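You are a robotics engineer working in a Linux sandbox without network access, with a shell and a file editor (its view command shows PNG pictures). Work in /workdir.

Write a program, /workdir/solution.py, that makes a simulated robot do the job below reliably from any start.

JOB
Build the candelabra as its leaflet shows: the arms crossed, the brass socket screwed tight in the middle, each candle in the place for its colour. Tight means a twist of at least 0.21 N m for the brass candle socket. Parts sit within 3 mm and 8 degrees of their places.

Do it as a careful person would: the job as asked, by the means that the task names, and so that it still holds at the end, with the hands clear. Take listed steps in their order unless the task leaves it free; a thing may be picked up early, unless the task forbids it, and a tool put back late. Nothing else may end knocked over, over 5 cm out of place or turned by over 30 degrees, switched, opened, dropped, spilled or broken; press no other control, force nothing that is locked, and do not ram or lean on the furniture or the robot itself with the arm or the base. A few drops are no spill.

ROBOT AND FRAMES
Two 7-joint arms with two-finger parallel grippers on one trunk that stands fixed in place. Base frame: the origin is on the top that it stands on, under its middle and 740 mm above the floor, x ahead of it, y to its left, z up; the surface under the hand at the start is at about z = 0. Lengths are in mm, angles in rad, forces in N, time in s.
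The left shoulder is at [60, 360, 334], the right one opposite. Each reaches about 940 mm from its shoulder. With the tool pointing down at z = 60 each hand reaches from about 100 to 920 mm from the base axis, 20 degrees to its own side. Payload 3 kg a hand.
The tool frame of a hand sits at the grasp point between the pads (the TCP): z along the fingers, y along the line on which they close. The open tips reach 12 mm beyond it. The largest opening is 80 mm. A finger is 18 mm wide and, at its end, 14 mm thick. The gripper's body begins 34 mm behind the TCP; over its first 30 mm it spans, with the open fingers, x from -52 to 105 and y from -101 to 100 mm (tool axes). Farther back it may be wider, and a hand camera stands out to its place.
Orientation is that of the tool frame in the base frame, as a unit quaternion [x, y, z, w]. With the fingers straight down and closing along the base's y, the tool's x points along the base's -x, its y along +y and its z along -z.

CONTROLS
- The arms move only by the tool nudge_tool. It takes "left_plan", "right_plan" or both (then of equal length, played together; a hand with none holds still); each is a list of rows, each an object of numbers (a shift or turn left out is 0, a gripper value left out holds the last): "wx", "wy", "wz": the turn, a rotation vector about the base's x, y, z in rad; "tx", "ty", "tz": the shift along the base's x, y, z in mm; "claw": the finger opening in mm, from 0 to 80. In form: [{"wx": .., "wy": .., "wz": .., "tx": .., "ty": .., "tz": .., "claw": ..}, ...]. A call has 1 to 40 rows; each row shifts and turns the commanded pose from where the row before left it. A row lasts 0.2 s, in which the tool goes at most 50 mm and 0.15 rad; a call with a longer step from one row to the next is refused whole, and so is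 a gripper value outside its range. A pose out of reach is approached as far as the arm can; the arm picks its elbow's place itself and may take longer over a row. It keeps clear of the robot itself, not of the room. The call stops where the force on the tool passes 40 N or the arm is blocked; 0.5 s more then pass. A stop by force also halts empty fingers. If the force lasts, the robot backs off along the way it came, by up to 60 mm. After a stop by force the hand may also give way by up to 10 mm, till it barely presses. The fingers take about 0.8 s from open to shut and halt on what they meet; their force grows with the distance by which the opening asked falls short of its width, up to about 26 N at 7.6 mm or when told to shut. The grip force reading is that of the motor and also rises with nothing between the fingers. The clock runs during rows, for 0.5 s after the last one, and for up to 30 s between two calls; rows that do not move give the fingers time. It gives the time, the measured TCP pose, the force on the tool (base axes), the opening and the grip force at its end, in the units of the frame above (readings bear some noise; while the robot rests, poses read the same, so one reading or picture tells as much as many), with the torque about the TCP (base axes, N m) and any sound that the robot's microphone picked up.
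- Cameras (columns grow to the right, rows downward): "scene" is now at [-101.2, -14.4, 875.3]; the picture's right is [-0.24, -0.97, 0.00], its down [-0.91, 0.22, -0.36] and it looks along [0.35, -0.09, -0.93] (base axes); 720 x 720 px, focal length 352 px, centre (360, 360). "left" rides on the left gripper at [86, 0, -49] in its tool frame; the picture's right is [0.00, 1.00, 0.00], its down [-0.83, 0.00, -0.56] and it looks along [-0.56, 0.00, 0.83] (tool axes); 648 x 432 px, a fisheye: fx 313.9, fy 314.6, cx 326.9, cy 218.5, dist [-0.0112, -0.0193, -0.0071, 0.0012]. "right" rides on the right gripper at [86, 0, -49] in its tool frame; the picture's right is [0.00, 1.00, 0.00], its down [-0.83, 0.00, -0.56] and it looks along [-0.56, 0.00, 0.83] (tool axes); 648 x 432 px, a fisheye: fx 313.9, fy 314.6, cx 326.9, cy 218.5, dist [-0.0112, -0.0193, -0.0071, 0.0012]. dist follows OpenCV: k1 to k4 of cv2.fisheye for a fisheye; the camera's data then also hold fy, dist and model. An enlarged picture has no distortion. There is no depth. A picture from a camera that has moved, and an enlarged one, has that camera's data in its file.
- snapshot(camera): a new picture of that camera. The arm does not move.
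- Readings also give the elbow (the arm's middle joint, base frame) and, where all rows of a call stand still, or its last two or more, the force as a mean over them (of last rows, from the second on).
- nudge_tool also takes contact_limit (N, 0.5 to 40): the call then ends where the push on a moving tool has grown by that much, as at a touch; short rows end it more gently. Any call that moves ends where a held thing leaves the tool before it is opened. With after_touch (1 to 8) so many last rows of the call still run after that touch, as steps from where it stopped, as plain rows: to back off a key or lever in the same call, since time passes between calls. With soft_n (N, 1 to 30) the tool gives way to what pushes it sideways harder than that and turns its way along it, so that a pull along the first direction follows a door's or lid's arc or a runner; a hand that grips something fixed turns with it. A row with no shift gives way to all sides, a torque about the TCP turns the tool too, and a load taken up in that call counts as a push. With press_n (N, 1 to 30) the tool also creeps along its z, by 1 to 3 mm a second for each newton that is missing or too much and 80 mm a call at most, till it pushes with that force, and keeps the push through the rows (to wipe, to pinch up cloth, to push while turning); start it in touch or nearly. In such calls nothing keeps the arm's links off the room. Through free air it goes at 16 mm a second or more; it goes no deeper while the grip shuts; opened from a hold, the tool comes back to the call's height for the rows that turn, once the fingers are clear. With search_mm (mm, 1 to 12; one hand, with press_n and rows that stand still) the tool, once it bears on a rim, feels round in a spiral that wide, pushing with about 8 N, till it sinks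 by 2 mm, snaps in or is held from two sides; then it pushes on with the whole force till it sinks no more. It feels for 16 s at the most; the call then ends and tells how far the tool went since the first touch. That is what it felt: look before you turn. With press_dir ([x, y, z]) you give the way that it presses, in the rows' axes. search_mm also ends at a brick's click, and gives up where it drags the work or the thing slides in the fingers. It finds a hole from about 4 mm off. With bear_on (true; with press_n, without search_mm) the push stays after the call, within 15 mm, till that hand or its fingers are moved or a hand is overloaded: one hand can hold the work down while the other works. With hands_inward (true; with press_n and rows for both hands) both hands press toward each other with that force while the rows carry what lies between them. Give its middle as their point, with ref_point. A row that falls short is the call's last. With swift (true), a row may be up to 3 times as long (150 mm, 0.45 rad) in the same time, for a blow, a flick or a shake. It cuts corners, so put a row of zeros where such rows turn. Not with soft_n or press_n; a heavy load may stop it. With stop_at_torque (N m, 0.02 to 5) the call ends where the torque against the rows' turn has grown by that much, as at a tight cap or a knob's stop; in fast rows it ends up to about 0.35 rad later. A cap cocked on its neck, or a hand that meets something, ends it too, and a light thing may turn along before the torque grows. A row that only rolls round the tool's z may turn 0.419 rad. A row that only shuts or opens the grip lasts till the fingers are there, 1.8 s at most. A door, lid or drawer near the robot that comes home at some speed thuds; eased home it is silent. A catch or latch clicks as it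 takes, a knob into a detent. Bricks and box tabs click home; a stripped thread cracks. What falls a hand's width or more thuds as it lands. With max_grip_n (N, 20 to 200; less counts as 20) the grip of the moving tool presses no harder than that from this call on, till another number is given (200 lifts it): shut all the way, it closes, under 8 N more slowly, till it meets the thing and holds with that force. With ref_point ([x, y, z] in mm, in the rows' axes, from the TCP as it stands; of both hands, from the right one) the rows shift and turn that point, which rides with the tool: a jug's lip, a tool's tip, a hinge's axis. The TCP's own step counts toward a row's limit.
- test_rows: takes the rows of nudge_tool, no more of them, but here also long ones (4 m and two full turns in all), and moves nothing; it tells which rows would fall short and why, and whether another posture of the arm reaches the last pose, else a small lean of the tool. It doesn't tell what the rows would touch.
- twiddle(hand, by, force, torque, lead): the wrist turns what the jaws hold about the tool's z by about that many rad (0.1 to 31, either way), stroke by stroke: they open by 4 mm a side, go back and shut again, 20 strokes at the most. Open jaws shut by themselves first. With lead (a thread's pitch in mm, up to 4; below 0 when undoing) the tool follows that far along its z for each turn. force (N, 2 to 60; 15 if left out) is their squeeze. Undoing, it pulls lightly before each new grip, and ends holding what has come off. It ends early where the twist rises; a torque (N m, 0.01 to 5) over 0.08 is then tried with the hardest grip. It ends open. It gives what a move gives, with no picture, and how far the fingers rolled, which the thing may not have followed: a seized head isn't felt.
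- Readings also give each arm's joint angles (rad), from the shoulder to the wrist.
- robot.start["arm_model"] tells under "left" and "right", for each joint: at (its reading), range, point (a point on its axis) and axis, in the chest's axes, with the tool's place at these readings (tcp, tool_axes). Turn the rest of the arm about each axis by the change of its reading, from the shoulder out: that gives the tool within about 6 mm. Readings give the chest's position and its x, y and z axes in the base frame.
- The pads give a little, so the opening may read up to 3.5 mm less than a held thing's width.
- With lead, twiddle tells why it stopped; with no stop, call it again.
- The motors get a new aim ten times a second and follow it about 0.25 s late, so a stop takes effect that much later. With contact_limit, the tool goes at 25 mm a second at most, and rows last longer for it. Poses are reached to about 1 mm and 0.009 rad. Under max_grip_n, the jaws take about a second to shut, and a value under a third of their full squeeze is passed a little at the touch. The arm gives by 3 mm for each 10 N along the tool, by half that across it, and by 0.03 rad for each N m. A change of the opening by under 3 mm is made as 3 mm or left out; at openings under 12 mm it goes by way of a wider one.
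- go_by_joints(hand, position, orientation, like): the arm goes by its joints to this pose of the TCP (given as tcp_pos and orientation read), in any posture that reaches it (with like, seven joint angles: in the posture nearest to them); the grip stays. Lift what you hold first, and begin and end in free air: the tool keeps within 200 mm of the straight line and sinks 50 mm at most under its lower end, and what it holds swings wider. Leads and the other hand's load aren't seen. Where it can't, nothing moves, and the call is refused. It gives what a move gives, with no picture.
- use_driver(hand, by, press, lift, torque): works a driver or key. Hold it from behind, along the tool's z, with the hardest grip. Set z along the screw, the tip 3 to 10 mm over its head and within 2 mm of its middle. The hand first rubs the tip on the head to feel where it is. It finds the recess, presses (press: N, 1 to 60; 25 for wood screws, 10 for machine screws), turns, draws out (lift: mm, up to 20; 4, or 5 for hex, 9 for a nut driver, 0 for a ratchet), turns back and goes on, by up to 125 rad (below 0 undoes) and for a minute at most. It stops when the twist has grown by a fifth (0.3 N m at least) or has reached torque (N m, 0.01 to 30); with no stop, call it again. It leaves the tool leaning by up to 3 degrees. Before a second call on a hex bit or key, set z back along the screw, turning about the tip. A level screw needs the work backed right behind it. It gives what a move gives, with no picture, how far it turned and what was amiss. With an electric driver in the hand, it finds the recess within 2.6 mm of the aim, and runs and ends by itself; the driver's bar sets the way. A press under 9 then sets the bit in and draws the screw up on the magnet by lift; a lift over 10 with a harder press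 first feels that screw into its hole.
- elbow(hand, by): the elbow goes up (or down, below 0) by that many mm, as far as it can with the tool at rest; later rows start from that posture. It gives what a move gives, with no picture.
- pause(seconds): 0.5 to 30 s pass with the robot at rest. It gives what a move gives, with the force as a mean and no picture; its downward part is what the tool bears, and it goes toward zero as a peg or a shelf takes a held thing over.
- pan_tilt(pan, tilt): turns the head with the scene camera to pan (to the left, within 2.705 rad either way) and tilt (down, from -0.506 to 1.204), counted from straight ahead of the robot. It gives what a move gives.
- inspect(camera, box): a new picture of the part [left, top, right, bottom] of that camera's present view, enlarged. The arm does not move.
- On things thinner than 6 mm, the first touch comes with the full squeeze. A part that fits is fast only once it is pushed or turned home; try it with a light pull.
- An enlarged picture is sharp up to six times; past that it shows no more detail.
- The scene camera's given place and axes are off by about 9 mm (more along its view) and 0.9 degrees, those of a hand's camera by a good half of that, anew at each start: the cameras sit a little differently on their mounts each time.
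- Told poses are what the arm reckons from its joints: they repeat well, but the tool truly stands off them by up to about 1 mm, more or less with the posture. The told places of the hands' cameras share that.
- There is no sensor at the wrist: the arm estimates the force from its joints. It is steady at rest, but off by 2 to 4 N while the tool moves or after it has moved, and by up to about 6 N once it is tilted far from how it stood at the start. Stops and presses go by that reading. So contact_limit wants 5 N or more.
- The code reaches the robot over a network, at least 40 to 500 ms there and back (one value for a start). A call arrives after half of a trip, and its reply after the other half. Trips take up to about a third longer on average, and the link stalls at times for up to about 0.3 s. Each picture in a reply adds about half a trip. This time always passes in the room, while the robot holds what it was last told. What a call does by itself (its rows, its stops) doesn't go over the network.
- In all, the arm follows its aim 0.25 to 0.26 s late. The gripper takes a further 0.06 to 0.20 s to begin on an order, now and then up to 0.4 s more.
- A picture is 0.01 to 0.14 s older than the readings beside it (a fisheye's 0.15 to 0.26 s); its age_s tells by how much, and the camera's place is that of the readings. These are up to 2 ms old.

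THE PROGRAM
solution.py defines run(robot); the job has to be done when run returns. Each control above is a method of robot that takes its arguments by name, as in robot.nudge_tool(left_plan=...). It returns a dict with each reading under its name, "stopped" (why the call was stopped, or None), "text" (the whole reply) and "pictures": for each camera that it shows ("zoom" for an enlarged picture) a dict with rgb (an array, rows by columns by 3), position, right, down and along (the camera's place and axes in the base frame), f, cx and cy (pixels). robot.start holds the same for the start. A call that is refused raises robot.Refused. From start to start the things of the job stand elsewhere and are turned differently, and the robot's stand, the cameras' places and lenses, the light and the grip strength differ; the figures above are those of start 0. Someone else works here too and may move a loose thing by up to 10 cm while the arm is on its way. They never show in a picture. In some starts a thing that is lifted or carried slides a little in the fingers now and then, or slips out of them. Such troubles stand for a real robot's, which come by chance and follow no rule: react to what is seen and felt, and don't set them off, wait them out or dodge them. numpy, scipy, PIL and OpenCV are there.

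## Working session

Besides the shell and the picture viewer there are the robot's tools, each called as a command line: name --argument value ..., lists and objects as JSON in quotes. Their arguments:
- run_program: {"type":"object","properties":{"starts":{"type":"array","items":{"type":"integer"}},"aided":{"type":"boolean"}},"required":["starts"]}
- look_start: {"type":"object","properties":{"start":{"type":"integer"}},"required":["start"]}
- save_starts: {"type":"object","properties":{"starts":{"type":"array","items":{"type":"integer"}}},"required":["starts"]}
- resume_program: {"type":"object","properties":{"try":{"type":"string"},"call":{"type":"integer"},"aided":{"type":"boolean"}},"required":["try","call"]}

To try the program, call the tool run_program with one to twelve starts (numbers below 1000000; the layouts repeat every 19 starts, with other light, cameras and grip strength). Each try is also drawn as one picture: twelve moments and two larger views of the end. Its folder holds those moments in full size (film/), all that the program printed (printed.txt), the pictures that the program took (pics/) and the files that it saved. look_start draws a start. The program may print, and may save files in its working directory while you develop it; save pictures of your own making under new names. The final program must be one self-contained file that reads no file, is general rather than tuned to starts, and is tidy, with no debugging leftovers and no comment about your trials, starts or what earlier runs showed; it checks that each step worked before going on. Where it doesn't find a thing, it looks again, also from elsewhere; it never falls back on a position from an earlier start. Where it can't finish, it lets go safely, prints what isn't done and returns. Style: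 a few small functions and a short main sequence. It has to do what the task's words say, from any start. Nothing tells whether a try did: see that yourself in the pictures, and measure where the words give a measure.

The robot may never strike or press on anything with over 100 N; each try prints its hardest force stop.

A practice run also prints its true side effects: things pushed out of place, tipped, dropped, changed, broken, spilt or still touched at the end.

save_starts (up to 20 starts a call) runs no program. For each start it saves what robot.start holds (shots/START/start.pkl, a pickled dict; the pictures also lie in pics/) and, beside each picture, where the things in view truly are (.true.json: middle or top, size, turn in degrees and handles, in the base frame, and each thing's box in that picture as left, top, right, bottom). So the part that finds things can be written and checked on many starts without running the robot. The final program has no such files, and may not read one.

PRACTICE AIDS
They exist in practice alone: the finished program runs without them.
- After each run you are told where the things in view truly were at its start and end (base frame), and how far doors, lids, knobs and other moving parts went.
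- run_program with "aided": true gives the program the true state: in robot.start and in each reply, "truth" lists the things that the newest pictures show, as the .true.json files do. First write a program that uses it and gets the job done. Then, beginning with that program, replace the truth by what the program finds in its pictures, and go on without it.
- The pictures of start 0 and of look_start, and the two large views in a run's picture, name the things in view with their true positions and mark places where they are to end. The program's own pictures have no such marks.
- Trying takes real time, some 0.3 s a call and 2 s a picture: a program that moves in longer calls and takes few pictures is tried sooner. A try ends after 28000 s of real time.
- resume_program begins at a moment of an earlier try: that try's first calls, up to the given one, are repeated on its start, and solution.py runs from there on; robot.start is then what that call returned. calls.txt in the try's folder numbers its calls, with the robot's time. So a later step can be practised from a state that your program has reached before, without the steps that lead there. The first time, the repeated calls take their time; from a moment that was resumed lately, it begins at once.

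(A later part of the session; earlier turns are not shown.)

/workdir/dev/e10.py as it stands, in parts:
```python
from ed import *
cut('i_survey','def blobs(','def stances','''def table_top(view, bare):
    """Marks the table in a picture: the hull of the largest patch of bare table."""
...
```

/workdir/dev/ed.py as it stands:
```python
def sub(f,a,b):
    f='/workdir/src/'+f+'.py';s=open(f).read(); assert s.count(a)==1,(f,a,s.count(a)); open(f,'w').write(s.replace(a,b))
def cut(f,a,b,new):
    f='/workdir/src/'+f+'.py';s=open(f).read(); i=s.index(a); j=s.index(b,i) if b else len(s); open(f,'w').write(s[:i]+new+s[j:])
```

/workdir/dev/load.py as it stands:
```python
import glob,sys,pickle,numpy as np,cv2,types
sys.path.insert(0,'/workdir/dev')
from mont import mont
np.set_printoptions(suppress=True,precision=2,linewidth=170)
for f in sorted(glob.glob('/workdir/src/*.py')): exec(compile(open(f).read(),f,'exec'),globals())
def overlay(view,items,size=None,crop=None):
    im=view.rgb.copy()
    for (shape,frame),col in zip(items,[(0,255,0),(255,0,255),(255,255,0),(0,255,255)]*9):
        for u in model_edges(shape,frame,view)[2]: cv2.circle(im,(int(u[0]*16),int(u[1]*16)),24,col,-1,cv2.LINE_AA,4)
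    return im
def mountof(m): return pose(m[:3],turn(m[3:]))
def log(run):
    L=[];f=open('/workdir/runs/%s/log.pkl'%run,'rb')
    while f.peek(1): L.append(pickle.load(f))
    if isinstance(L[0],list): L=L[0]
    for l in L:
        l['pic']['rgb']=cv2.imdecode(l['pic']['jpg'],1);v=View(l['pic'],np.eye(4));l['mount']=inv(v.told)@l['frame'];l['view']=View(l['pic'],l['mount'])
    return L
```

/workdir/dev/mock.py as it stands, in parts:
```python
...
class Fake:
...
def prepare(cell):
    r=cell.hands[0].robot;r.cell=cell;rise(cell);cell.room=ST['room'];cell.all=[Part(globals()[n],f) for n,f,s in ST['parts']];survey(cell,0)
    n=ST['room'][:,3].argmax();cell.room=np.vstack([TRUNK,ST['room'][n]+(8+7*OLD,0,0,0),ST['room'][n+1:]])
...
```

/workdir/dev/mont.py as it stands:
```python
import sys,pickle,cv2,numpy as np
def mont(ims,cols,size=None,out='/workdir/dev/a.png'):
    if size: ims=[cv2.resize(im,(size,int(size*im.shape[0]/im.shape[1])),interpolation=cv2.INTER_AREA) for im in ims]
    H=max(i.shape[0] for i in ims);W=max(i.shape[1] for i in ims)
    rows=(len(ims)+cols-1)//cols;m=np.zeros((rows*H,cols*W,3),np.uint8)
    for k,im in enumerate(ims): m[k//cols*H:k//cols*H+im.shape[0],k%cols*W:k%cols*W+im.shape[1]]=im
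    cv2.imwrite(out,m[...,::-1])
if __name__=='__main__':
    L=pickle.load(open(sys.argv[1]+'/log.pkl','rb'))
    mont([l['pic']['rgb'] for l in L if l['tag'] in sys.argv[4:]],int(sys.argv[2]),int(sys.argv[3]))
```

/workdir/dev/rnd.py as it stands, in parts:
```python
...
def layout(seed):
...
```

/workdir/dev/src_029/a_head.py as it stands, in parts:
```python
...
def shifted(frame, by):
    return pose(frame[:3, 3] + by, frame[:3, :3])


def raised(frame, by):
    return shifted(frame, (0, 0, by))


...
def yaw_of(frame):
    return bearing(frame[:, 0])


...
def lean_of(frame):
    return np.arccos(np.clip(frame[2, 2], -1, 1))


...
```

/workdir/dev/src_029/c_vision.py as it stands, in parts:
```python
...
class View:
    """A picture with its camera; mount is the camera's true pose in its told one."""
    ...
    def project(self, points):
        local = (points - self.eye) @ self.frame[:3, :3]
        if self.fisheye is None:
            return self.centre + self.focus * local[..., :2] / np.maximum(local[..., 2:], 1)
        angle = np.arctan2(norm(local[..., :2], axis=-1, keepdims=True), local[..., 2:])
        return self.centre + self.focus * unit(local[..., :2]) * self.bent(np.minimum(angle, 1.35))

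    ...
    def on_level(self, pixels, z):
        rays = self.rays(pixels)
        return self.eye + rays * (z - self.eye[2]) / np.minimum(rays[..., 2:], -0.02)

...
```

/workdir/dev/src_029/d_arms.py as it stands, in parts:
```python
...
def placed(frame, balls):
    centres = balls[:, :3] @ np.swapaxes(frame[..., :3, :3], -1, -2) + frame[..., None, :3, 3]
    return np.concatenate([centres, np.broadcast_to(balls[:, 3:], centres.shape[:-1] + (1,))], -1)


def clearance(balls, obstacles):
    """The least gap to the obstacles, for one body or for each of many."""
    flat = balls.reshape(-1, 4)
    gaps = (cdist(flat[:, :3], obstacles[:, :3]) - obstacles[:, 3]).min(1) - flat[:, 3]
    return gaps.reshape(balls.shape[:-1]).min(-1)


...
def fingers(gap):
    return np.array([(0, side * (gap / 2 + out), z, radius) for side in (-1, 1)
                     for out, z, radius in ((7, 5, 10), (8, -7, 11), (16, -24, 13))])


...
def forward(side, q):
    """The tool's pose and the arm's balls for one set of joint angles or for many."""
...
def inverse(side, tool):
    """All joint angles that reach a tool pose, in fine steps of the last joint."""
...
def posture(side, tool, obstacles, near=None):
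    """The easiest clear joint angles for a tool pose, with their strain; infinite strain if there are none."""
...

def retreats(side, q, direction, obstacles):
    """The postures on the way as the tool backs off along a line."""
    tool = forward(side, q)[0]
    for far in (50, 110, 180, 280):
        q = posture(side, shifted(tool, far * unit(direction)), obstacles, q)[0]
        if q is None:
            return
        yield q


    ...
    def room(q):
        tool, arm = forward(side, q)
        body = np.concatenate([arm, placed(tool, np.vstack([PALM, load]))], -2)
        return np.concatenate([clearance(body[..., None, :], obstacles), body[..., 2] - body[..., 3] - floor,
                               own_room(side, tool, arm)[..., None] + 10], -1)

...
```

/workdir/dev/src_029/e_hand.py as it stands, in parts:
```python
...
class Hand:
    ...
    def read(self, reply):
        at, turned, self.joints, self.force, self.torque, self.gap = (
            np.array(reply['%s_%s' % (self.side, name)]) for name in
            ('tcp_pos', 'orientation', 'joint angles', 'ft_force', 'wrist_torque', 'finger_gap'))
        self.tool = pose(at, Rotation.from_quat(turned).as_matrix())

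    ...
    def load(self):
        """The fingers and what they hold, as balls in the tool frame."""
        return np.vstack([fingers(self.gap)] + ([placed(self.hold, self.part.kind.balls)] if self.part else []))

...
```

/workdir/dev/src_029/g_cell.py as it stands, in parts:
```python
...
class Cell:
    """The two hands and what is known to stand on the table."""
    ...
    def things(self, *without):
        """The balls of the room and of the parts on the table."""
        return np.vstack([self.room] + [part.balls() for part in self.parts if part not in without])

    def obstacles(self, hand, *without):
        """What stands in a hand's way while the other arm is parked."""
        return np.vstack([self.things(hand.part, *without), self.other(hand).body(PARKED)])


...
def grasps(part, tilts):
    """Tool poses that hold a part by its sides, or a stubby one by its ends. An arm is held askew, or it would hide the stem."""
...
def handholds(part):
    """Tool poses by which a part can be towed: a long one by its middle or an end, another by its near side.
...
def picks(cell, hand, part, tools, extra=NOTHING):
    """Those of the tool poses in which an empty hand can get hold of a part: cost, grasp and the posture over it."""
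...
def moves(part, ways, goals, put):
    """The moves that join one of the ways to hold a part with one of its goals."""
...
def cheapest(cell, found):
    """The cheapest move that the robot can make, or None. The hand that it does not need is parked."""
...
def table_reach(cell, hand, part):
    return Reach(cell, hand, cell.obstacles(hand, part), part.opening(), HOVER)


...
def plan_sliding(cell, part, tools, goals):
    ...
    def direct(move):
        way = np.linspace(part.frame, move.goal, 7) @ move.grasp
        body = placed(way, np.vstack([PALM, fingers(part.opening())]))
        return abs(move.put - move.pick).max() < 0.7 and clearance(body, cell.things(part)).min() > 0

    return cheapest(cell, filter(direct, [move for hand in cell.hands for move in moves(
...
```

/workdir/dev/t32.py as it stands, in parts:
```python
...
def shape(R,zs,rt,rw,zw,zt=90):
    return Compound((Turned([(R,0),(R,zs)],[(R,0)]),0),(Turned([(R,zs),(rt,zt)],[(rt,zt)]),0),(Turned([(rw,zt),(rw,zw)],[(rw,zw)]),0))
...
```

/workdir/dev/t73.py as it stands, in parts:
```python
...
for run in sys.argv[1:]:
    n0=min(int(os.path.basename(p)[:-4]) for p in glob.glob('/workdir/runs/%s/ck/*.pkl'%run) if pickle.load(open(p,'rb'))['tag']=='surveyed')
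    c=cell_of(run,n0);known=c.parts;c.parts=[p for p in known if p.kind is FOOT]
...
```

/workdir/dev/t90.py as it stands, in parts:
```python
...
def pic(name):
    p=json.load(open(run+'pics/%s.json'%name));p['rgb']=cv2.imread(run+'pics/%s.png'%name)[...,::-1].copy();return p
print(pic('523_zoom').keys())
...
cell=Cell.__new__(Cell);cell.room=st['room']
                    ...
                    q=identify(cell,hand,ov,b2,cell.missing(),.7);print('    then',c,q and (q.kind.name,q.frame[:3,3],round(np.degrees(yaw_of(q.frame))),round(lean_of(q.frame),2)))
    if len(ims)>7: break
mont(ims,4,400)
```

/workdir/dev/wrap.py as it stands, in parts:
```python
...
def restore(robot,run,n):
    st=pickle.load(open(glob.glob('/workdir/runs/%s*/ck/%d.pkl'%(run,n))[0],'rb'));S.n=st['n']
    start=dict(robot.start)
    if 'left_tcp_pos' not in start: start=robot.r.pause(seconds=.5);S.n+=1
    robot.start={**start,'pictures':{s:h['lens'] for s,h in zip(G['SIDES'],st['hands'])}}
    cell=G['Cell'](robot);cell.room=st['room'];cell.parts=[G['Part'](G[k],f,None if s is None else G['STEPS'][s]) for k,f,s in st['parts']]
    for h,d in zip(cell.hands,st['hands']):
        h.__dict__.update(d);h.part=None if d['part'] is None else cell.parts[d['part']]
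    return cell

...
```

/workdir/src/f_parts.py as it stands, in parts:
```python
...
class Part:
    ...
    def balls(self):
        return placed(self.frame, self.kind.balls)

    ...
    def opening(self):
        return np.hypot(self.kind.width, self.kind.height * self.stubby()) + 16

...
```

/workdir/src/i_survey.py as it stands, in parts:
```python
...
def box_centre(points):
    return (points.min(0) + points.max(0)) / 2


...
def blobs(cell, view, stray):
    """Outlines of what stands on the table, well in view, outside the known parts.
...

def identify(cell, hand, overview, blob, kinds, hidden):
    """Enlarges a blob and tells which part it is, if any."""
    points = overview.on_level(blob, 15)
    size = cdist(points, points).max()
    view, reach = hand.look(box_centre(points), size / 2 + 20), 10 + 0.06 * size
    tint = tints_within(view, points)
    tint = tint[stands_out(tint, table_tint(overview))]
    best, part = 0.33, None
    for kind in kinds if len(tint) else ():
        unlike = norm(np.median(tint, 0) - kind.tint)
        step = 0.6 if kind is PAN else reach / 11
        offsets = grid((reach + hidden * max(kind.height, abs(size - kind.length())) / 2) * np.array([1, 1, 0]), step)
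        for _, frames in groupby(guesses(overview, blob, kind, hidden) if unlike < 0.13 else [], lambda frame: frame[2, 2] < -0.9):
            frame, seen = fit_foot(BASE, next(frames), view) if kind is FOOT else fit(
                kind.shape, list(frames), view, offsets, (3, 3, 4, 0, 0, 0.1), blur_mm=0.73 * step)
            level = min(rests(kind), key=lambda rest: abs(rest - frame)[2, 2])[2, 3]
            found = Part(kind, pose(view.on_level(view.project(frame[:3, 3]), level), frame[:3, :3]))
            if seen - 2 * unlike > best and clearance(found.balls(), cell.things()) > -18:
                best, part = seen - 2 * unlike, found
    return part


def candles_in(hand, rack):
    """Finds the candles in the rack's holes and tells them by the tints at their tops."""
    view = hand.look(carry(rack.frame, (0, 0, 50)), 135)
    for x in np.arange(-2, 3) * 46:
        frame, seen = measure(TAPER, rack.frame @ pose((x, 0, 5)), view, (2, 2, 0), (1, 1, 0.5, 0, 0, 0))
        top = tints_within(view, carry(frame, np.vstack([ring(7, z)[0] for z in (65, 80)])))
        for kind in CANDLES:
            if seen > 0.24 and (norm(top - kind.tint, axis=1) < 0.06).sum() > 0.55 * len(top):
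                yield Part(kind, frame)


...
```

```bash
cd /workdir/dev; python - <<'E'
from ed import *
sub('i_survey','''            if seen - 2 * unlike > best and clearance(found.balls(), cell.things()) > -18:
''','''            gaps = clearance(found.balls()[:, None], cell.things())
            if seen - 2 * unlike > best and (gaps.min() > -18 or np.median(gaps) > 0):
''')
E
sed -i 's/if len(ims)>7: break/if len(ims)>3: break/' t90.py; timeout 550 python t90.py; cat inject.py
```

```text
dict_keys(['position', 'right', 'down', 'along', 'f', 'cx', 'cy', 'age_s', 'rgb'])
522_left [244.67 528.47  15.  ] ('short arm', array([301.44, 474.29,   0.  ]), 95, np.float64(0.0)) 24.7s
    then [230.58 573.86  15.  ] ('long arm', array([240.82, 568.74,   0.  ]), 125, np.float64(0.0))
619_left [246.49 523.69  15.  ] ('long arm', array([241.18, 569.21,   0.  ]), 126, np.float64(0.0)) 26.7s
    then [301.48 435.71  15.  ] ('short arm', array([301.64, 473.84,   0.  ]), 95, np.float64(0.0))
    then [293.77 526.39  15.  ] None
659_left [244.78 528.24  15.  ] ('short arm', array([301.34, 474.29,   0.  ]), 95, np.float64(0.0)) 25.5s
    then [230.69 574.47  15.  ] ('long arm', array([240.88, 568.52,   0.  ]), 125, np.float64(0.0))
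713_left [246.53 523.61  15.  ] ('long arm', array([241.19, 569.19,   0.  ]), 126, np.float64(0.0)) 22.5s
    then [301.43 435.87  15.  ] ('short arm', array([301.62, 473.95,   0.  ]), 95, np.float64(0.0))
    then [293.86 526.59  15.  ] ('short arm', array([301.64, 473.96,   0.  ]), 95, np.float64(0.0))
"""practice only: lets parts fall on purpose to exercise the recovery"""
import numpy as np,wrap
from wrap import say,G
def install(K,p=.25,first=0,tries=6,span=(.15,.95),lift=.4,special=False):
    rng=np.random.default_rng(K);take0=G['take'];state=dict(step=0,n=0)
    fill0=G['fill'];pose,about,raised=G['pose'],G['about'],G['raised']
    def fill(cell,seat):
        state['step']=G['STEPS'].index(seat)
        if special and state['step']>8: raise wrap.Capped()
        return fill0(cell,seat)
    G['fill']=fill
    def drop(hand,part,how):
        hand.part=None;hand.jaws(part.opening());say('INJECT',how,part.kind.name,hand.tool[:3,3]);raise G['Setback']('injected')
    def flip(cell,part):
        ways={h:G['holds'](cell,h,part,G['TILTS']) for h in cell.hands}
        for spot in G['free_spots'](cell,part,cell.things(part)):
            goals=[G['rolled'](pose(spot+(0,0,68),about(0,1.9)@about(2,sp)),y) for y in G['HEADINGS'] for sp in G['HEADINGS']]
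            m=G['cheapest'](cell,[m for h in cell.hands for m in G['moves'](part,ways[h],goals,G['table_reach'](cell,h,part))])
            if m:
                take0(cell,m);tool=m.goal@m.grasp;G['travel'](cell,m.hand,m.put,raised(tool,50));m.hand.glide(tool,10);drop(m.hand,part,'flip')
        say('INJECT no flip')
    def take(cell,move):
        hand=move.hand;part=move.part
        if hand.part or cell.setbacks or part.kind is G['FOOT'] or state['step']<first: return take0(cell,move)
        if special:
            if part.kind is G['PAN'] and state['step']>=5: flip(cell,part)
            if False and part.kind in G['ARMS'] and state['step']>0:
                G['seize'](cell,move);hand.glide(raised(hand.aim,95),12);hand.hover=hand.aim[2,3]+1
                hand.glide(hand.aim@pose(axes=about(0,rng.choice([-1,1])*1.15)),rest=2)
                hand.part=None;hand.jaws(50);say('INJECT roll',part.kind.name);hand.glide(hand.aim@pose((0,0,-20)));hand.glide(raised(part.frame@move.grasp,120));raise G['Setback']('injected')
            return take0(cell,move)
        if rng.random()>p: return take0(cell,move)
        if rng.random()<lift:
            G['seize'](cell,move);hand.glide(raised(hand.aim,33),12)
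            if part.kind not in G['CANDLES']: hand.glide(hand.aim@pose(axes=about(1,rng.uniform(-.45,.45))))
            drop(hand,part,'lift')
        take0(cell,move);way=G['find_way'](cell,hand,move.put)
        u=rng.uniform(*span)*(len(way)-1);n=int(u);q=way[n]+(u-n)*(way[n+1]-way[n]);hand.hover=0
        for i in range(n): hand.swing(way[i],way[i+1])
        hand.swing(way[n],q);a=G['forward'](hand.side,q)[0]
        d=G['difference'](a,G['forward'](hand.side,q+.05*(way[n+1]-q))[0])*20
        d*=min(1,50/max(np.linalg.norm(d[:3]),1),.3/max(np.linalg.norm(d[3:]),.01))/3
        hand.part=None;rows=[G['row'](d) for _ in range(3)];rows[0]['claw']=float(part.opening());hand.nudge(rows);hand.aim=hand.tool
        say('INJECT way',part.kind.name,hand.tool[:3,3]);raise G['Setback']('injected')
    G['take']=take
    def persist(cell,step,*arguments):
        cell.setbacks,cell.failed,cell.tried=0,[],[]
        for attempt in range(tries):
            try:
                if attempt: G['recover'](cell)
                return step(cell,*arguments)
            except cell.troubles as s: G['print']('Setback:',s)
        raise G['Setback']('gave up')
    G['persist']=persist
```

```bash
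cd /workdir/dev; grep -n "blob" ../runs/029_start204/log.txt | grep -i "pan" | cut -c1-170 | head -30; grep -H "blob" ../runs/02[789]*/log.txt | grep "drip pan" | grep -v "lean 0.000" | cut -c9-190 | head -30
```

```text
65:  99  103.8|    blob [ 283.72 -595.51] 0.0 ('drip pan', '[ 285.61 -583.81   23.  ] yaw -0.053 lean 1.571', '0.62')
66: 100  103.8|    blob [ 289.33 -297.51] 0.0 ('drip pan', '[ 289.86 -297.61    0.  ] yaw 0.000 lean 0.000', '0.79')
67: 101  103.8|    blob [ 248.71 -203.18] 0.0 ('drip pan', '[ 248.16 -201.26    0.  ] yaw 0.000 lean 0.000', '0.81')
69: 103  103.8|    blob [257.32 -91.35] 0.0 ('drip pan', '[256.57 -87.99   0.  ] yaw -0.000 lean 0.000', '0.79')
76: 113  118.5|    blob [ 428.35 -608.5 ] 0.0 ('drip pan', '[ 428.94 -610.14    0.  ] yaw 0.000 lean 0.000', '0.68')
165: 215  242.5|    blob [ 284.63 -600.26] 0.0 ('drip pan', '[ 285.52 -600.88    0.  ] yaw -0.000 lean 0.000', '0.79')
027_start0/log.txt: 619  821.7|    blob [231.7   72.01] 0.0 ('drip pan', '[231.12  67.29   9.  ] yaw -0.000 lean 3.142', '0.60')
027_start0/log.txt: 658  868.7|    blob [256.26  66.24] 0.0 ('drip pan', '[253.88  73.99   9.  ] yaw -0.000 lean 3.142', '0.51')
027_start0/log.txt: 751  980.4|    blob [294.43 147.56] 0.0 ('drip pan', '[295.68 145.24   9.  ] yaw -0.000 lean 3.142', '0.57')
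027_start1/log.txt: 462  531.2|    blob [262.57 -66.72] 0.0 ('drip pan', '[262.54 -61.5    9.  ] yaw 0.000 lean 3.142', '0.54')
027_start1/log.txt: 652  844.1|    blob [261.94 -62.01] 0.0 ('drip pan', '[262.06 -67.98   9.  ] yaw 0.000 lean 3.142', '0.64')
027_start1/log.txt: 738  943.7|    blob [222.48 -62.77] 0.0 ('drip pan', '[221.26 -57.16   9.  ] yaw -0.000 lean 3.142', '0.54')
027_start2/log.txt: 388  506.9|    blob [562.3  365.34] 0.0 ('drip pan', '[569.74 369.06   9.  ] yaw -0.000 lean 3.142', '0.59')
028_start163/log.txt: 980 1480.1|    blob [ 311.73 -141.84] 0.0 ('drip pan', '[ 311.84 -139.11    9.  ] yaw 0.000 lean 3.142', '0.36')
029_start204/log.txt:  99  103.8|    blob [ 283.72 -595.51] 0.0 ('drip pan', '[ 285.61 -583.81   23.  ] yaw -0.053 lean 1.571', '0.62')
```

```bash
cd /workdir/dev; ls ../runs/029_start204/pics | grep png | sort -n | awk -F_ '$1>88 && $1<125' | tr '\n' ' '; ./w 028_start163 975 1030 170 | grep -v "go_by" | head -50; grep -n "blob" ../runs/028_start163/log.txt | awk '$2>930' | cut -c1-170
```

```text
092_zoom.png 097_zoom.png 101_zoom.png 105_right.png 110_zoom.png 113_right.png 114_zoom.png 116_zoom.png 117_zoom.png 118_zoom.png 119_zoom.png 120_zoom.png 121_zoom.png 123_zoom.png 124_zoom.png 975 l claw=37.0 -> [529.9 38.1 17.5] F [0.1 1.9 2.3] gap 36.7 0.1 the left forearm leant on something up to 10 N
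976 l by=[0. 0. 49.] -> [528.6 37.0 65.4] F [0.5 1.5 1.2] gap 36.7 0.1 the left forearm leant on something up to 10 N
982 SET_ASIDE orange candle [565.73 98.4 10.5] yaw -0.551 lean 1.571
986 TAKE left orange candle cost 3.3 at [565.73 98.4] -> [550. 100. 0.]
989 fit locate ORANGE [566.83 98.09 10.39] yaw -0.553 lean 1.571 moved [1.1 -0.3 -0.11] seen 0.68
990 l by=[0.96 -0.22 -28.11] -> [531.8 40.7 36.2] F [-1.2 1.6 1.7] gap 36.7 0.0 
991 l cl=10 by=[0. 0. -22.] -> [531.8 41.0 13.0] F [-0.8 1.5 0.5] gap 36.7 0.1 
992 l claw=0.0 -> [531.8 41.0 13.2] F [-0.8 1.5 0.4] gap 19.5 21.0 
993 l by=[0. 0. 45.] -> [531.5 41.3 58.6] F [0.8 1.6 -0.4] gap 19.5 20.8 
996 l by=[0. 0. -38.] -> [549.6 103.2 79.3] F [0.9 -0.8 -0.1] gap 19.5 20.8 
997 l cl=8 by=[0. 0. -13.] -> [550.4 103.4 66.9] F [0.4 0.9 2.9] gap 19.5 20.6 
998 l claw=33.0 -> [550.3 103.3 65.8] F [0.7 0.8 0.9] gap 33.3 0.0 
999 l by=[0. 0. 51.] -> [550.0 103.0 117.4] F [0.4 0.2 0.7] gap 33.3 0.0 
1003 TAKE left orange candle cost 2.1 at [550. 100.] -> [284.81 -144.01 93.9]
1004 l claw=37.0 -> [550.0 102.9 117.2] F [0.4 0.2 0.6] gap 37.4 0.0 
1010 fit locate ORANGE [550.94 100.47 -0.22] moved [0.94 0.47 -0.22] seen 0.69
1011 l by=[0.94 0.47 -28.22] -> [551.1 99.9 91.7] F [0.8 1.2 -0.7] gap 37.4 0.0 
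1012 l cl=10 by=[0. 0. -22.] -> [551.3 100.0 70.2] F [1.2 1.7 2.0] gap 37.4 0.1 
1013 l claw=0.0 -> [551.3 100.0 70.3] F [1.2 1.8 2.1] gap 20.0 21.1 
1014 l by=[0. 0. 45.] -> [550.9 100.2 115.0] F [0.2 1.8 -0.7] gap 20.0 21.8 
1020 fit measure_peg SILVER_SOCKET [283.93 -134.36 75.9] yaw 1.701 moved [-0.88 9.65 0.] seen 0.09
1020 PRINT Setback: the place for the orange candle is not where it was
1020 RECOVER 
1020 CHECKPOINT 1020 recover
1024 fit fit_foot peg [275.63 -57.84 0.37] yaw 1.714 lean 0.009 moved [3.83 -12.98 0.37] seen 0.41
1024 SET_ASIDE orange candle [550.94 100.47 -0.22]
1026 TAKE left orange candle cost 0.4 at [550.94 100.47] -> [550. 100. 0.]
1030 l by=[0. 0. -38.] -> [550.3 99.9 82.9] F [0.2 1.8 1.3] gap 20.0 21.1 
942: 934 1412.1|    blob [480.34 235.55] 0.0 ('orange candle', '[459.26 253.41  -0.  ] yaw -0.000 lean 0.000', '0.61')
958: 956 1439.8|    blob [418.83 235.62] 0.0 ('rack', '[420.19 245.15   0.  ] yaw 1.344 lean 0.000', '0.92')
965: 962 1447.4|    blob [599.92 203.86] 0.0 ('orange candle', '[603.19 245.3   10.5 ] yaw -0.053 lean 1.571', '0.68')
978: 980 1480.1|    blob [ 311.73 -141.84] 0.0 ('drip pan', '[ 311.84 -139.11    9.  ] yaw 0.000 lean 3.142', '0.36')
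979: 981 1480.1|    blob [289.53  26.84] 0.0 None
980: 982 1480.1|    blob [538.91  61.72] 0.0 ('orange candle', '[565.73  98.4   10.5 ] yaw -0.551 lean 1.571', '0.61')
```

```bash
cd /workdir/dev; grep -c "leant\|bumped\|struck\|touched" ../runs/02[3-9]*/log.txt | grep -v ":0"; grep -h "leant\|bumped\|struck\|touched" ../runs/02[3-9]*/log.txt | cut -c1-260 | head -20; ./w 028_start163 962 977 250
```

```text
../runs/026_start16/log.txt:1
../runs/028_start163/log.txt:3
 208  322.4| go_by l position=[569.32, 402.54, 77.44] -> [569.9, 402.2, 77.3] F [0.0, -0.7, -1.2] T [-0.07, 0.1, -0.15] gap 29.7 20.2 q [-0.3   0.55 -0.07  2.17  1.28  1.19  0.45]  the left wrist leant on something, up to 5 N
 974 1471.5| nudge l contact_limit=15 rows=32 by=[ -70.57 -140.99    0.86   -0.     -0.      0.  ] -> [529.8, 38.2, 17.6] F [0.6, 1.5, 1.9] T [-0.02, 0.04, -0.04] gap 19.8 20.7   the left forearm leant on something, up to 15 N
 975 1472.7| nudge l rows=1 by=[0 0 0 0 0 0] claw=37.0 -> [529.9, 38.1, 17.5] F [0.1, 1.9, 2.3] T [-0.03, -0.01, -0.09] gap 36.7 0.1   the left forearm leant on something, up to 10 N
 976 1474.3| nudge l rows=4 by=[ 0.  0. 49.  0.  0.  0.] -> [528.6, 37.0, 65.4] F [0.5, 1.5, 1.2] T [-0.03, -0.13, -0.13] gap 36.7 0.1   the left forearm leant on something, up to 10 N
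962 SET_ASIDE orange candle [603.19 245.3 10.5] yaw -0.053 lean 1.571
966 SLIDE left orange candle cost 5.0 at [603.19 245.3] -> [533.19 105.3 10.5]
967 go_by l [403.29 -72.6 357.48] -> [403.4 -71.8 358.0] F [0.3 1.6 0.6] gap 36.9 0.0 q [0.8 -0. 0.1 2. -0. 1.15 0.] 
968 go_by l [598.87 177.17 66.65] -> [599.3 177.8 67.3] F [1.0 2.4 0.3] gap 36.9 0.1 q [1.2 0.71 -0.77 2.18 -0.08 0.42 -1.48] 
970 fit locate ORANGE [603.95 246.27 10.64] yaw -0.056 lean 1.571 moved [0.76 0.97 0.14] seen 0.79
971 l by=[0.57 0.99 -27.86] -> [599.6 178.8 38.9] F [1.9 2.7 1.0] gap 36.9 0.1 
972 l cl=10 by=[0. 0. -22.] -> [599.5 178.5 16.9] F [0.6 1.9 2.7] gap 36.9 0.1 
973 l claw=0.0 -> [599.5 178.5 17.0] F [0.7 1.8 2.7] gap 19.8 21.2 
974 l cl=15 by=[-70.57 -140.99 0.86] -> [529.8 38.2 17.6] F [0.6 1.5 1.9] gap 19.8 20.7 the left forearm leant on something up to 15 N
975 l claw=37.0 -> [529.9 38.1 17.5] F [0.1 1.9 2.3] gap 36.7 0.1 the left forearm leant on something up to 10 N
976 l by=[0. 0. 49.] -> [528.6 37.0 65.4] F [0.5 1.5 1.2] gap 36.7 0.1 the left forearm leant on something up to 10 N
977 go_by l [361.88 169.26 369.92] -> [361.5 169.4 370.0] F [-0.3 1.7 1.0] gap 36.7 0.1 q [1.13 -0.66 -0.61 2.49 -0.03 1.31 1.31] 
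```

```bash
cd /workdir/dev; cat > t91.py <<'E'
from load import *
st=pickle.load(open('/workdir/runs/028_start163/ck/942.pkl','rb'))
B=np.vstack([Part(globals()[n],f).balls() for n,f,s in st['parts'] if s is not None or n=='FOOT'])
q=np.array([1.2,0.71,-0.77,2.18,-0.08,0.42,-1.48]);T=forward('left',q)[0];print(T[:3,3])
for by in ((0,0,0),(0,0,-50),(-35,-70,-50),(-70,-141,-50),(-70,-141,0)):
    t=shifted(T,by);Q=inverse('left',t);d=norm(Q-q,axis=1);k=d.argmin();q=Q[k]
    c=clearance(forward('left',Q)[1],B)
    p=posture('left',t,np.vstack([TABLE,st['room'],B]))[0]
    print(by,'nearest',q,'clear %.0f'%c[k],'planned',p,p is not None and clearance(forward('left',p)[1],B))
E
python t91.py
```

```text
[597.99 180.91  65.07]
(0, 0, 0) nearest [ 1.21  0.71 -0.77  2.18 -0.07  0.42 -1.49] clear 103 planned [ 0.39  0.52  0.01  2.11 -0.92  0.65 -0.93] 156.567512286547
(0, 0, -50) nearest [ 1.14  0.83 -0.69  2.14 -0.03  0.35 -1.47] clear 100 planned [ 1.15  0.83 -0.7   2.14 -0.01  0.35 -1.49] 98.3078038659296
(-35, -70, -50) nearest [ 1.28  0.83 -0.69  2.11 -0.01  0.44 -1.37] clear 35 planned [ 1.28  0.83 -0.69  2.11 -0.01  0.44 -1.37] 34.863441769911475
(-70, -141, -50) nearest [ 1.39  0.84 -0.67  2.04  0.01  0.55 -1.27] clear -32 planned [ 0.63  0.67  0.06  1.99 -0.84  0.76 -0.73] 18.72340827331425
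(-70, -141, 0) nearest [ 1.45  0.73 -0.75  2.08 -0.02  0.62 -1.29] clear -32 planned [ 0.77  0.55 -0.07  2.04 -0.7   0.76 -0.85] 13.964426790633098
```

```bash
cd /workdir/dev; python - <<'E'
from ed import *
sub('i_survey','lambda frame: frame[2, 2] < -0.9):','lambda frame: round(frame[2, 2])):')
sub('g_cell','''        return abs(move.put - move.pick).max() < 0.7 and clearance(body, cell.things(part)).min() > 0
''','''        return clearance(body, cell.things(part)).min() > 0 and trails(move.hand.side, move.pick, way, cell.things(part))
''')
sub('d_arms','''def retreats(''','''def trails(side, q, tools, obstacles):
    """Tells whether an arm can follow these tool poses from a posture, smoothly and clear of the obstacles."""
    for tool in tools:
        before, q = q, min(inverse(side, tool), key=lambda option: norm(option - q), default=q + 1)
        if abs(q - before).max() > 0.4 or clearance(forward(side, q)[1], obstacles) < 5:
            return False
    return True


def retreats(''')
E
cat > t92.py <<'E'
from load import *
import json,os,time,inspect as I
src=open('/workdir/src/i_survey.py').read();a=src.index('def identify');b=src.index('def candles_in')
exec(src[a:b].replace('def identify','def old').replace('round(frame[2, 2])','frame[2, 2] < -0.9'))
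for run in sorted(glob.glob('/workdir/runs/%s*/'%sys.argv[1]))[int(sys.argv[2])::2]:
  def pic(name):
    p=json.load(open(run+'pics/%s.json'%name));p['rgb']=cv2.imread(run+'pics/%s.png'%name)[...,::-1].copy();return p
  cks=sorted(glob.glob(run+'ck/*.pkl'),key=lambda f:int(os.path.basename(f)[:-4]));st=pickle.load(open(cks[-1],'rb'))
  cell=Cell.__new__(Cell);cell.room=st['room'];cell.parts=[]
  names=sorted([n[:-4] for n in os.listdir(run+'pics') if n.endswith('png') and 'scene' not in n],key=lambda n:int(n.split('_')[0]))
  names=[n for n in names if 90<int(n.split('_')[0])<int(sys.argv[3])];cnt=0;tt=[0,0]
  for i,n in enumerate(names):
    if n.endswith('zoom'): continue
    zs=[]
    for z in names[i+1:]:
        if not z.endswith('zoom'): break
        zs.append(z)
    m=st['hands'][n.endswith('left')]['mount'];ov=View(pic(n),m);Z=[View(pic(z),m) for z in zs];Z=[v for v in Z if norm(v.eye-ov.eye)<3]
    for blob in list(blobs(cell,ov,False)):
        c=box_centre(ov.on_level(blob,15))
        zz=[v for v in Z if norm(v.project(c)-np.array(v.rgb.shape[:2])/2)<40]
        if not zz: continue
        hand=types.SimpleNamespace(look=lambda *a:zz[0]);R=[]
        for k,f in enumerate((old,identify)):
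            t0=time.time();p=f(cell,hand,ov,blob,KINDS[1:],0);tt[k]+=time.time()-t0;R.append(p and (p.kind.name,round(float(lean_of(p.frame)),1),p.frame[:2,3]))
        cnt+=1
        if (R[0] is None)!=(R[1] is None) or R[0] and (R[0][:2]!=R[1][:2] or norm(R[0][2]-R[1][2])>3): print(run[-13:],n,c,R,flush=True)
  print(run[-13:],cnt,np.round(tt),flush=True)
E
export OMP_NUM_THREADS=1; (timeout 560 python t92.py 029 0 260 > o0.txt 2>&1 &) ; timeout 560 python t92.py 029 1 260 > o1.txt 2>&1; sleep 5; cat o0.txt o1.txt
```

```text
029_start200/ 9 [8. 7.]
029_start202/ 11 [12. 11.]
029_start204/ 8 [9. 8.]
029_start206/ 8 [8. 7.]
029_start208/ 10 [9. 9.]
029_start201/ 7 [10.  9.]
029_start203/ 7 [8. 7.]
029_start205/ 10 [8. 7.]
029_start207/ 6 [5. 4.]
029_start209/ 7 [8. 7.]
029_start211/ 6 [7. 6.]
```

```bash
cd /workdir/dev; cat > t93.py <<'E'
from load import *
import json,os,time
src=open('/workdir/src/i_survey.py').read();a=src.index('def identify');b=src.index('def candles_in')
exec(src[a:b].replace('def identify','def old').replace('round(frame[2, 2])','frame[2, 2] < -0.9'))
run='/workdir/runs/029_start204/'
def pic(name):
    p=json.load(open(run+'pics/%s.json'%name));p['rgb']=cv2.imread(run+'pics/%s.png'%name)[...,::-1].copy();return p
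cks=sorted(glob.glob(run+'ck/*.pkl'),key=lambda f:int(os.path.basename(f)[:-4]));st=pickle.load(open(cks[-1],'rb'))
cell=Cell.__new__(Cell);cell.room=st['room'];cell.parts=[]
m=st['hands'][0]['mount'];ov=View(pic('113_right'),m)
Z=[View(pic('%d_zoom'%n),m) for n in(114,116,117,118,119,120,121,123,124)]
f0=fit;ims=[]
def fit(shape,frames,view,*a,**k):
    T,s=f0(shape,frames,view,*a,**k);print('    ',len(frames),T[:3,3],round(lean_of(T),2),round(s,2))
    if s>.3: ims.append(overlay(view,[(shape,T)]))
    return T,s
for blob in list(blobs(cell,ov,False)):
    c=box_centre(ov.on_level(blob,15))
    if norm(c[:2]-(284,-595))>30: continue
    z=min(Z,key=lambda v:norm(v.project(c)-np.array(v.rgb.shape[:2])/2))
    hand=types.SimpleNamespace(look=lambda *a:z)
    for f in(old,identify):
        p=f(cell,hand,ov,blob,[PAN],0);print(f.__name__,p.frame[:3,3],lean_of(p.frame))
mont(ims,3,500)
E
python t93.py
```

```text
     12 [ 285.23 -593.29   11.46] 1.57 0.62
     1 [ 285.31 -596.12   15.19] 3.14 0.59
old [ 285.61 -583.81   23.  ] 1.5707963267948966
identify [ 285.6  -583.77   23.  ] 1.5707963267948966
```

View /workdir/dev/a.png

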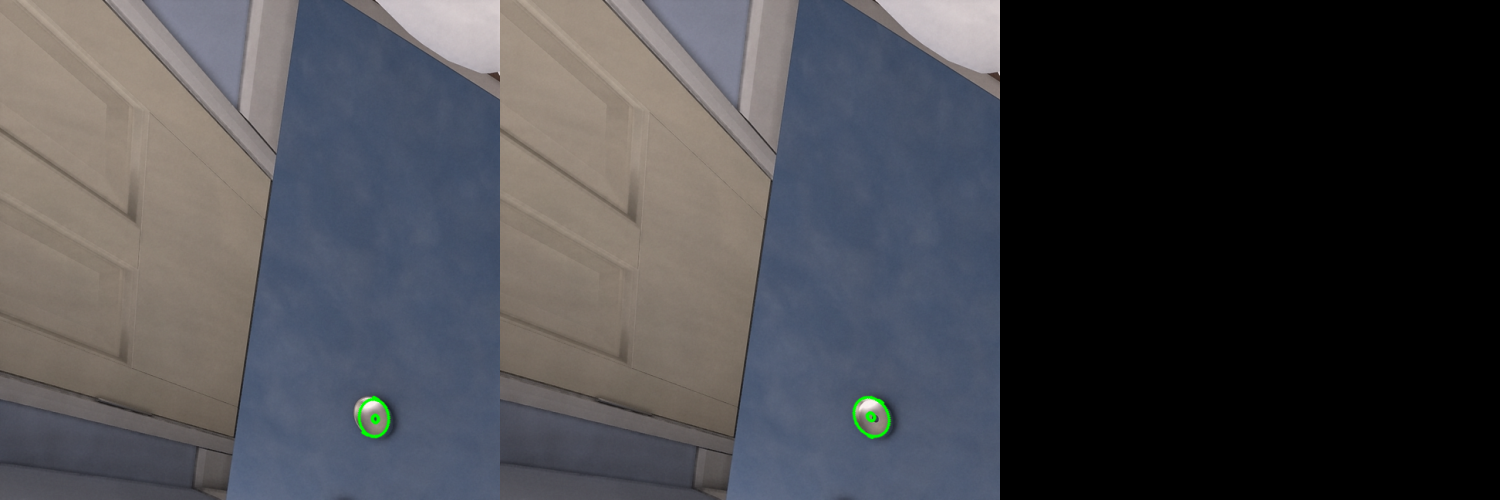

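```bash
cd /workdir/dev; cat rnd.py | cut -c1-240; sed -n 70,100p mock.py | cut -c1-240
```

```text
"""dry runs on made-up layouts: python rnd.py first last"""
import mock
from mock import *
CK=pickle.load(open('layouts.pkl','rb'))
def layout(seed):
    rng=np.random.default_rng(seed);k=seed%19;base=CK[k];parts=[];K=lambda n:getattr(mock,n)
    rack=next(f for n,f,s in base['parts'] if n=='RACK')
    parts=[(n,f,None) for n,f,s in base['parts'] if n=='RACK' or K(n) in CANDLES]
    ys=[f[1,3] for n,f,s in base['parts']];lo,hi=min(min(ys)-40,-450),max(max(ys)+40,400)
    room=base['room'][base['room'][:,3]<FAR];room=room[room[:,2]-room[:,3]<60]
    for n in ['FOOT','LONG_ARM','SHORT_ARM','LONG_BEAD','ROUND_BEAD','COLLAR','BRASS_SOCKET']+['PAN']*5+['SILVER_SOCKET']*4:
        pool=[f for st in CK.values() for m,f,s in st['parts'] if m==n]
        for _ in range(2000):
            f=shifted(pool[rng.integers(len(pool))],np.r_[rng.uniform(-35,35,2),0])
            if rng.random()<.6: f=rolled(f,rng.uniform(0,6.28))
            b=placed(f,K(n).balls)*(1,1,0,1)
            if clearance(b,np.vstack([placed(g,K(m).balls) for m,g,_ in parts])*(1,1,0,1))>14 and clearance(b,room*(1,1,0,1))>3 and lo<b[:,1].min() and b[:,1].max()<hi and b[:,0].min()>-15 and b[:,0].max()<base['room'][:,0].max()-FAR-70:
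                parts.append((n,f,None));break
        else: raise RuntimeError(n)
    return dict(room=base['room'],parts=parts)
if __name__=='__main__':
    for seed in map(int,sys.argv[1:]):
        mock.ST=layout(seed);mock.LOG=[];mock.OLD=0
        print('==',seed);r=Fake(seed);t=time.process_time();run(r)
        print('  ',' '.join(mock.LOG));print('   END %d placed %d sim %d s, cpu %d s'%(seed,len(mock.LOG),r.t,time.process_time()-t),'hits',*[h for h in r.hits if h[1]!='jump'][:4],sep='\n      ')
def slide(cell,m,o): print("  drag",m.part.kind.name,m.part.frame[:2,3].round(),"->",m.goal[:2,3].round(),round(m.cost,1));_dr(cell,m,o);m.part.frame=m.goal;m.part.vetted=False
def tighten(hand): return .3 if hand.robot.turned>25 else 0
_re=rehearse
def rehearse(cell,foot):
    c=_re(cell,foot);print('  rehearse',foot[:2,3].round(),round(yaw_of(foot),2),round(c,2));return c
_po=put_on
def put_on(cell,move,seat): _po(cell,move,seat);LOG.append('%s%.1f'%(move.hand.side[0],move.cost))
_ps=plan_stroke
def plan_stroke(cell,socket):
    m=_ps(cell,socket);print('  stroke',m and (m.hand.side,round(difference(socket.frame,m.goal)[5],2),round(m.cost,1)));return m
if __name__=='__main__':
    for a in sys.argv[1:]:
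        k=int(a.split('start')[1]);paths=sorted(glob.glob('/workdir/runs/%s/ck/*.pkl'%a),key=lambda p:int(p.split('/')[-1][:-4]))
        ST=pickle.load(open(paths[-1] if a.startswith('012') else paths[0],'rb'));LOG=[];OLD=a<'016'
        print('==',a);r=Fake(k);t=time.process_time();run(r)
        print('  ',' '.join(LOG));print('   sim %d s, calls %d, oracle %d, cpu %d s'%(r.t,r.n,r.oracle,time.process_time()-t),'hits',*[h for h in r.hits if h[1]!='jump'][:8],sep='\n      ')
```

```bash
cd /workdir/dev; export OMP_NUM_THREADS=1; (python rnd.py $(seq 300 2 330) > o0.txt 2>&1 &) ; python rnd.py $(seq 301 2 331) > o1.txt 2>&1; while pgrep -f rnd.py >/dev/null; do sleep 3; done; grep -h "END\|Not done\|Trace\|drag\|FAILED\|Setback\|^      (" o0.txt o1.txt | cut -c1-170
```

```text
Still running in the background as job /tmp/bash_jobs.1000/b76686cf3a4a (pid 16770).
```

```bash
cd /workdir/dev; pgrep -fa rnd.py | cut -c1-80; grep -h "END\|Not done\|Trace\|drag\|FAILED\|Setback\|^      (" o0.txt o1.txt | cut -c1-170
```

```text
   END 301 placed 20 sim 1081 s, cpu 22 s
  drag round bead [194. 383.] -> [334. 383.] 6.3
   END 303 placed 20 sim 1274 s, cpu 36 s
   END 305 placed 20 sim 1111 s, cpu 27 s
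   END 307 placed 20 sim 1127 s, cpu 24 s
   END 309 placed 20 sim 1164 s, cpu 32 s
   END 311 placed 20 sim 1097 s, cpu 25 s
   END 313 placed 20 sim 1227 s, cpu 51 s
   END 315 placed 20 sim 1213 s, cpu 38 s
  aside long arm [ 31. 166.] -> [ 31. 166.]  FAILED
  aside long arm [ 31. 166.] -> [ 31. 166.]  FAILED
Setback: no way to bring the long arm to its place
  aside long arm [ 31. 166.] -> [ 31. 166.]  FAILED
Setback: no way to bring the long arm to its place
  aside long arm [ 31. 166.] -> [ 31. 166.]  FAILED
Setback: no way to bring the long arm to its place
  aside long arm [ 31. 166.] -> [ 31. 166.]  FAILED
Setback: no way to bring the long arm to its place
  aside long arm [ 31. 166.] -> [ 31. 166.]  FAILED
Setback: no way to bring the long arm to its place
   END 317 placed 20 sim 1204 s, cpu 785 s
  aside silver socket [ 590. -136.] -> [ 590. -136.]  FAILED
  aside silver socket [ 590. -136.] -> [ 590. -136.]  FAILED
Setback: no way to bring the silver socket to its place
  aside silver socket [ 590. -136.] -> [ 590. -136.]  FAILED
Setback: no way to bring the silver socket to its place
  aside silver socket [ 590. -136.] -> [ 590. -136.]  FAILED
Setback: no way to bring the silver socket to its place
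  aside silver socket [ 590. -136.] -> [ 590. -136.]  FAILED
Setback: no way to bring the silver socket to its place
  aside silver socket [ 590. -136.] -> [ 590. -136.]  FAILED
Setback: no way to bring the silver socket to its place
  aside silver socket [ 590. -136.] -> [ 590. -136.]  FAILED
Setback: no way to bring the silver socket to its place
  aside silver socket [ 590. -136.] -> [ 590. -136.]  FAILED
Setback: no way to bring the silver socket to its place
  aside silver socket [ 590. -136.] -> [ 590. -136.]  FAILED
Setback: no way to bring the silver socket to its place
  aside silver socket [ 590. -136.] -> [ 590. -136.]  FAILED
Setback: no way to bring the silver socket to its place
  aside silver socket [ 590. -136.] -> [ 590. -136.]  FAILED
Setback: no way to bring the silver socket to its place
  aside silver socket [ 590. -136.] -> [ 590. -136.]  FAILED
Setback: no way to bring the silver socket to its place
  aside silver socket [ 590. -136.] -> [ 590. -136.]  FAILED
Setback: no way to bring the silver socket to its place
Not done (gave up after twelve tries): silver socket, red candle, cream candle, cream candle, orange candle, orange candle
```

```bash
cd /workdir/dev; pkill -INT -f "python rnd.py"; sleep 2; grep -h "==\|END\|Not done\|drag\|FAILED\|^      (" o0.txt | uniq -c | cut -c1-170; grep -A14 "== 317\|== 319" o1.txt | cut -c1-150
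```

```text
== 317
  rehearse [278.  81.] 0.12 2.85
  rehearse [278.  81.] 1.69 1.32
  aside long arm [ 31. 166.] -> [ 31. 166.]  
  aside long arm [ 31. 166.] -> [ 31. 166.]  FAILED
  aside drip pan [ 192. -456.] -> [ 350. -280.]  
  aside brass socket [380. 346.] -> [350. 400.]  
  aside long arm [ 31. 166.] -> [ 31. 166.]  FAILED
Setback: no way to bring the long arm to its place
  aside long arm [ 31. 166.] -> [ 31. 166.]  FAILED
Setback: no way to bring the long arm to its place
  aside long arm [ 31. 166.] -> [ 31. 166.]  FAILED
Setback: no way to bring the long arm to its place
  aside long arm [ 31. 166.] -> [ 31. 166.]  FAILED
Setback: no way to bring the long arm to its place
--
== 319
  rehearse [390.  89.] 2.69 inf
  rehearse [390.  89.] -2.03 inf
  rehearse [530.  80.] 0.0 inf
  rehearse [450.  60.] 0.0 0.98
  aside foot [390.  89.] -> [450.  60.]  
  rehearse [450.  60.] 2.62 1.03
  rehearse [450.  60.] -2.09 0.96
  aside brass collar [357. 302.] -> [550. 400.]  
  aside drip pan [ 195. -395.] -> [ 350. -260.]  
  aside drip pan [ 189. -302.] -> [ 390. -360.]  
  aside brass socket [594. 304.] -> [213. 100.] lies 
  aside brass socket [213. 100.] -> [190. -80.]  
  aside silver socket [ 590. -136.] -> [ 590. -136.]  FAILED
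  aside silver socket [ 361. -439.] -> [ 370. -180.]  
```

```bash
cd /workdir/dev; pkill -9 -f "python rnd.py"; kill -- -$(cat /tmp/bash_jobs.1000/b76686cf3a4a/pid); cat > t94.py <<'E'
import mock,rnd
from mock import *
def persist(cell,step,*a):
    cell.setbacks,cell.failed,cell.tried=0,[],[]
    return step(cell,*a)
mock.persist=persist
mode=sys.argv[1]
if 't' in mode:
    def plan_sliding(cell, part, tools, goals):
        def direct(move):
            way = np.linspace(part.frame, move.goal, 7) @ move.grasp
            body = placed(way, np.vstack([PALM, fingers(part.opening())]))
            ok=abs(move.put - move.pick).max() < 0.7 and clearance(body, cell.things(part)).min() > 0
            return ok
        return cheapest(cell, filter(direct, [move for hand in cell.hands for move in moves(part, picks(cell, hand, part, tools), goals, table_reach(cell, hand, part))]))
    mock.plan_sliding=plan_sliding
if 's' in mode: mock.SKEWS=ALONG
for seed in map(int,sys.argv[2:]):
    mock.ST=rnd.layout(seed);mock.LOG=[];mock.OLD=0
    print('==',seed,mode);r=Fake(seed);t=time.process_time();run(r)
    print('   END %d placed %d sim %d s, cpu %d s'%(seed,len(mock.LOG),r.t,time.process_time()-t),'hits',*[h for h in r.hits if h[1]!='jump'][:4],sep='\n      ')
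E
export OMP_NUM_THREADS=1; (timeout 500 python -u t94.py ts 317 319 > o0.txt 2>&1 &) ; timeout 500 python -u t94.py t 317 319 > o1.txt 2>&1; sleep 20; grep -hv "rehearse\|stroke" o0.txt o1.txt | cut -c1-150
```

```text
== 317 ts
Not done (no way out with the long arm): long bead, long arm, round bead, short arm, brass collar, drip pan, brass socket, drip pan, drip pan, drip pa
   END 317 placed 0 sim 53 s, cpu 10 s
      hits
== 319 ts
  aside foot [390.  89.] -> [450.  60.]  
  aside brass collar [357. 302.] -> [550. 400.]  
  aside drip pan [ 195. -395.] -> [ 350. -260.]  
  aside drip pan [ 189. -302.] -> [ 390. -360.]  
  aside brass socket [594. 304.] -> [213. 100.] lies 
  aside brass socket [213. 100.] -> [190. -80.]  
  aside silver socket [ 590. -136.] -> [ 590. -136.]  FAILED
  aside silver socket [ 361. -439.] -> [ 370. -180.]  
  aside silver socket [ 590. -136.] -> [ 590. -136.]  FAILED
Not done (no way to bring the silver socket to its place): silver socket, red candle, cream candle, cream candle, orange candle, orange candle
   END 319 placed 14 sim 995 s, cpu 39 s
      hits
== 317 t
  aside long arm [ 31. 166.] -> [ 31. 166.]  
  aside long arm [ 31. 166.] -> [ 31. 166.]  FAILED
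  aside drip pan [ 192. -456.] -> [ 350. -280.]  
  aside brass socket [380. 346.] -> [350. 400.]  
  aside long arm [ 31. 166.] -> [ 31. 166.]  FAILED
Not done (no way to bring the long arm to its place): long arm, round bead, short arm, brass collar, drip pan, brass socket, drip pan, drip pan, drip 
   END 317 placed 1 sim 182 s, cpu 299 s
      hits
== 319 t
  aside foot [390.  89.] -> [450.  60.]  
  aside brass collar [357. 302.] -> [550. 400.]  
  aside drip pan [ 195. -395.] -> [ 350. -260.]  
  aside drip pan [ 189. -302.] -> [ 390. -360.]  
  aside brass socket [594. 304.] -> [213. 100.] lies 
  aside brass socket [213. 100.] -> [190. -80.]  
  aside silver socket [ 590. -136.] -> [ 590. -136.]  FAILED
  aside silver socket [ 361. -439.] -> [ 370. -180.]  
  aside silver socket [ 590. -136.] -> [ 590. -136.]  FAILED
Not done (no way to bring the silver socket to its place): silver socket, red candle, cream candle, cream candle, orange candle, orange candle
   END 319 placed 14 sim 993 s, cpu 38 s
      hits
```

```bash
cd /workdir/dev; cat > t95.py <<'E'
import mock,rnd
from mock import *
mock.ST=rnd.layout(319);mock.LOG=[];mock.OLD=0
r=Fake(319);cell=Cell(r);mock.prepare(cell)
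p=min(cell.parts,key=lambda p:norm(p.frame[:2,3]-(590,-136)))
print(p.kind.name,p.frame[:3,3],'wall',cell.room[len(TRUNK),0]-FAR)
low=cell.room[len(TRUNK)+1:];low=low[low[:,2]<12];print(low[[0,-1]])
for q in cell.parts:
    if q is not p and clearance(q.balls(),p.balls())<120: print('  near',q.kind.name,q.frame[:2,3].round(),round(clearance(q.balls(),p.balls())))
print('room',clearance(p.balls(),cell.room))
for h in cell.hands:
    print(h.side,[(t,len(picks(cell,h,p,grasps(p,[t])))) for t in TILTS],len(picks(cell,h,p,handholds(p))))
    best=[]
    for tool in handholds(p):
        way=np.array([raised(tool,z) for z in np.linspace(0,HOVER,4)]);b=placed(way,np.vstack([PALM,fingers(p.opening())]));c=clearance(b[...,None,:],cell.obstacles(h,p)).min(0)
        best.append((round(c.min(),1),int(c.argmin()),round(yaw_of(tool),2),round(lean_of(tool),2)))
    print(sorted(best)[-5:],len(PALM))
E
python t95.py
```

```text
silver socket [ 590.37 -136.04    0.  ] wall 682.6974487602711
[[ 510.08 -484.25    5.79   20.  ]
 [ 503.26  -88.31    5.77   20.  ]]
room 28.137194937430195
right [(0, 0), (0.25, 0), (0.5, 0), (0.6, 0), (-0.25, 0), (-0.5, 0), (-0.7, 0), (-0.9, 0), (-1.05, 0)] 0
[(np.float64(-32.3), 20, np.float64(-1.31), np.float64(2.09)), (np.float64(-32.2), 20, np.float64(-0.0), np.float64(2.24)), (np.float64(-31.9), 10, np.float64(-0.0), np.float64(2.44)), (np.float64(-31.7), 9, np.float64(-1.83), np.float64(2.44)), (np.float64(-29.3), 10, np.float64(-0.0), np.float64(2.09))] 30
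left [(0, 0), (0.25, 0), (0.5, 0), (0.6, 0), (-0.25, 0), (-0.5, 0), (-0.7, 0), (-0.9, 0), (-1.05, 0)] 0
[(np.float64(-32.3), 20, np.float64(-1.31), np.float64(2.09)), (np.float64(-32.2), 20, np.float64(-0.0), np.float64(2.24)), (np.float64(-31.9), 10, np.float64(-0.0), np.float64(2.44)), (np.float64(-31.7), 9, np.float64(-1.83), np.float64(2.44)), (np.float64(-29.3), 10, np.float64(-0.0), np.float64(2.09))] 30
```

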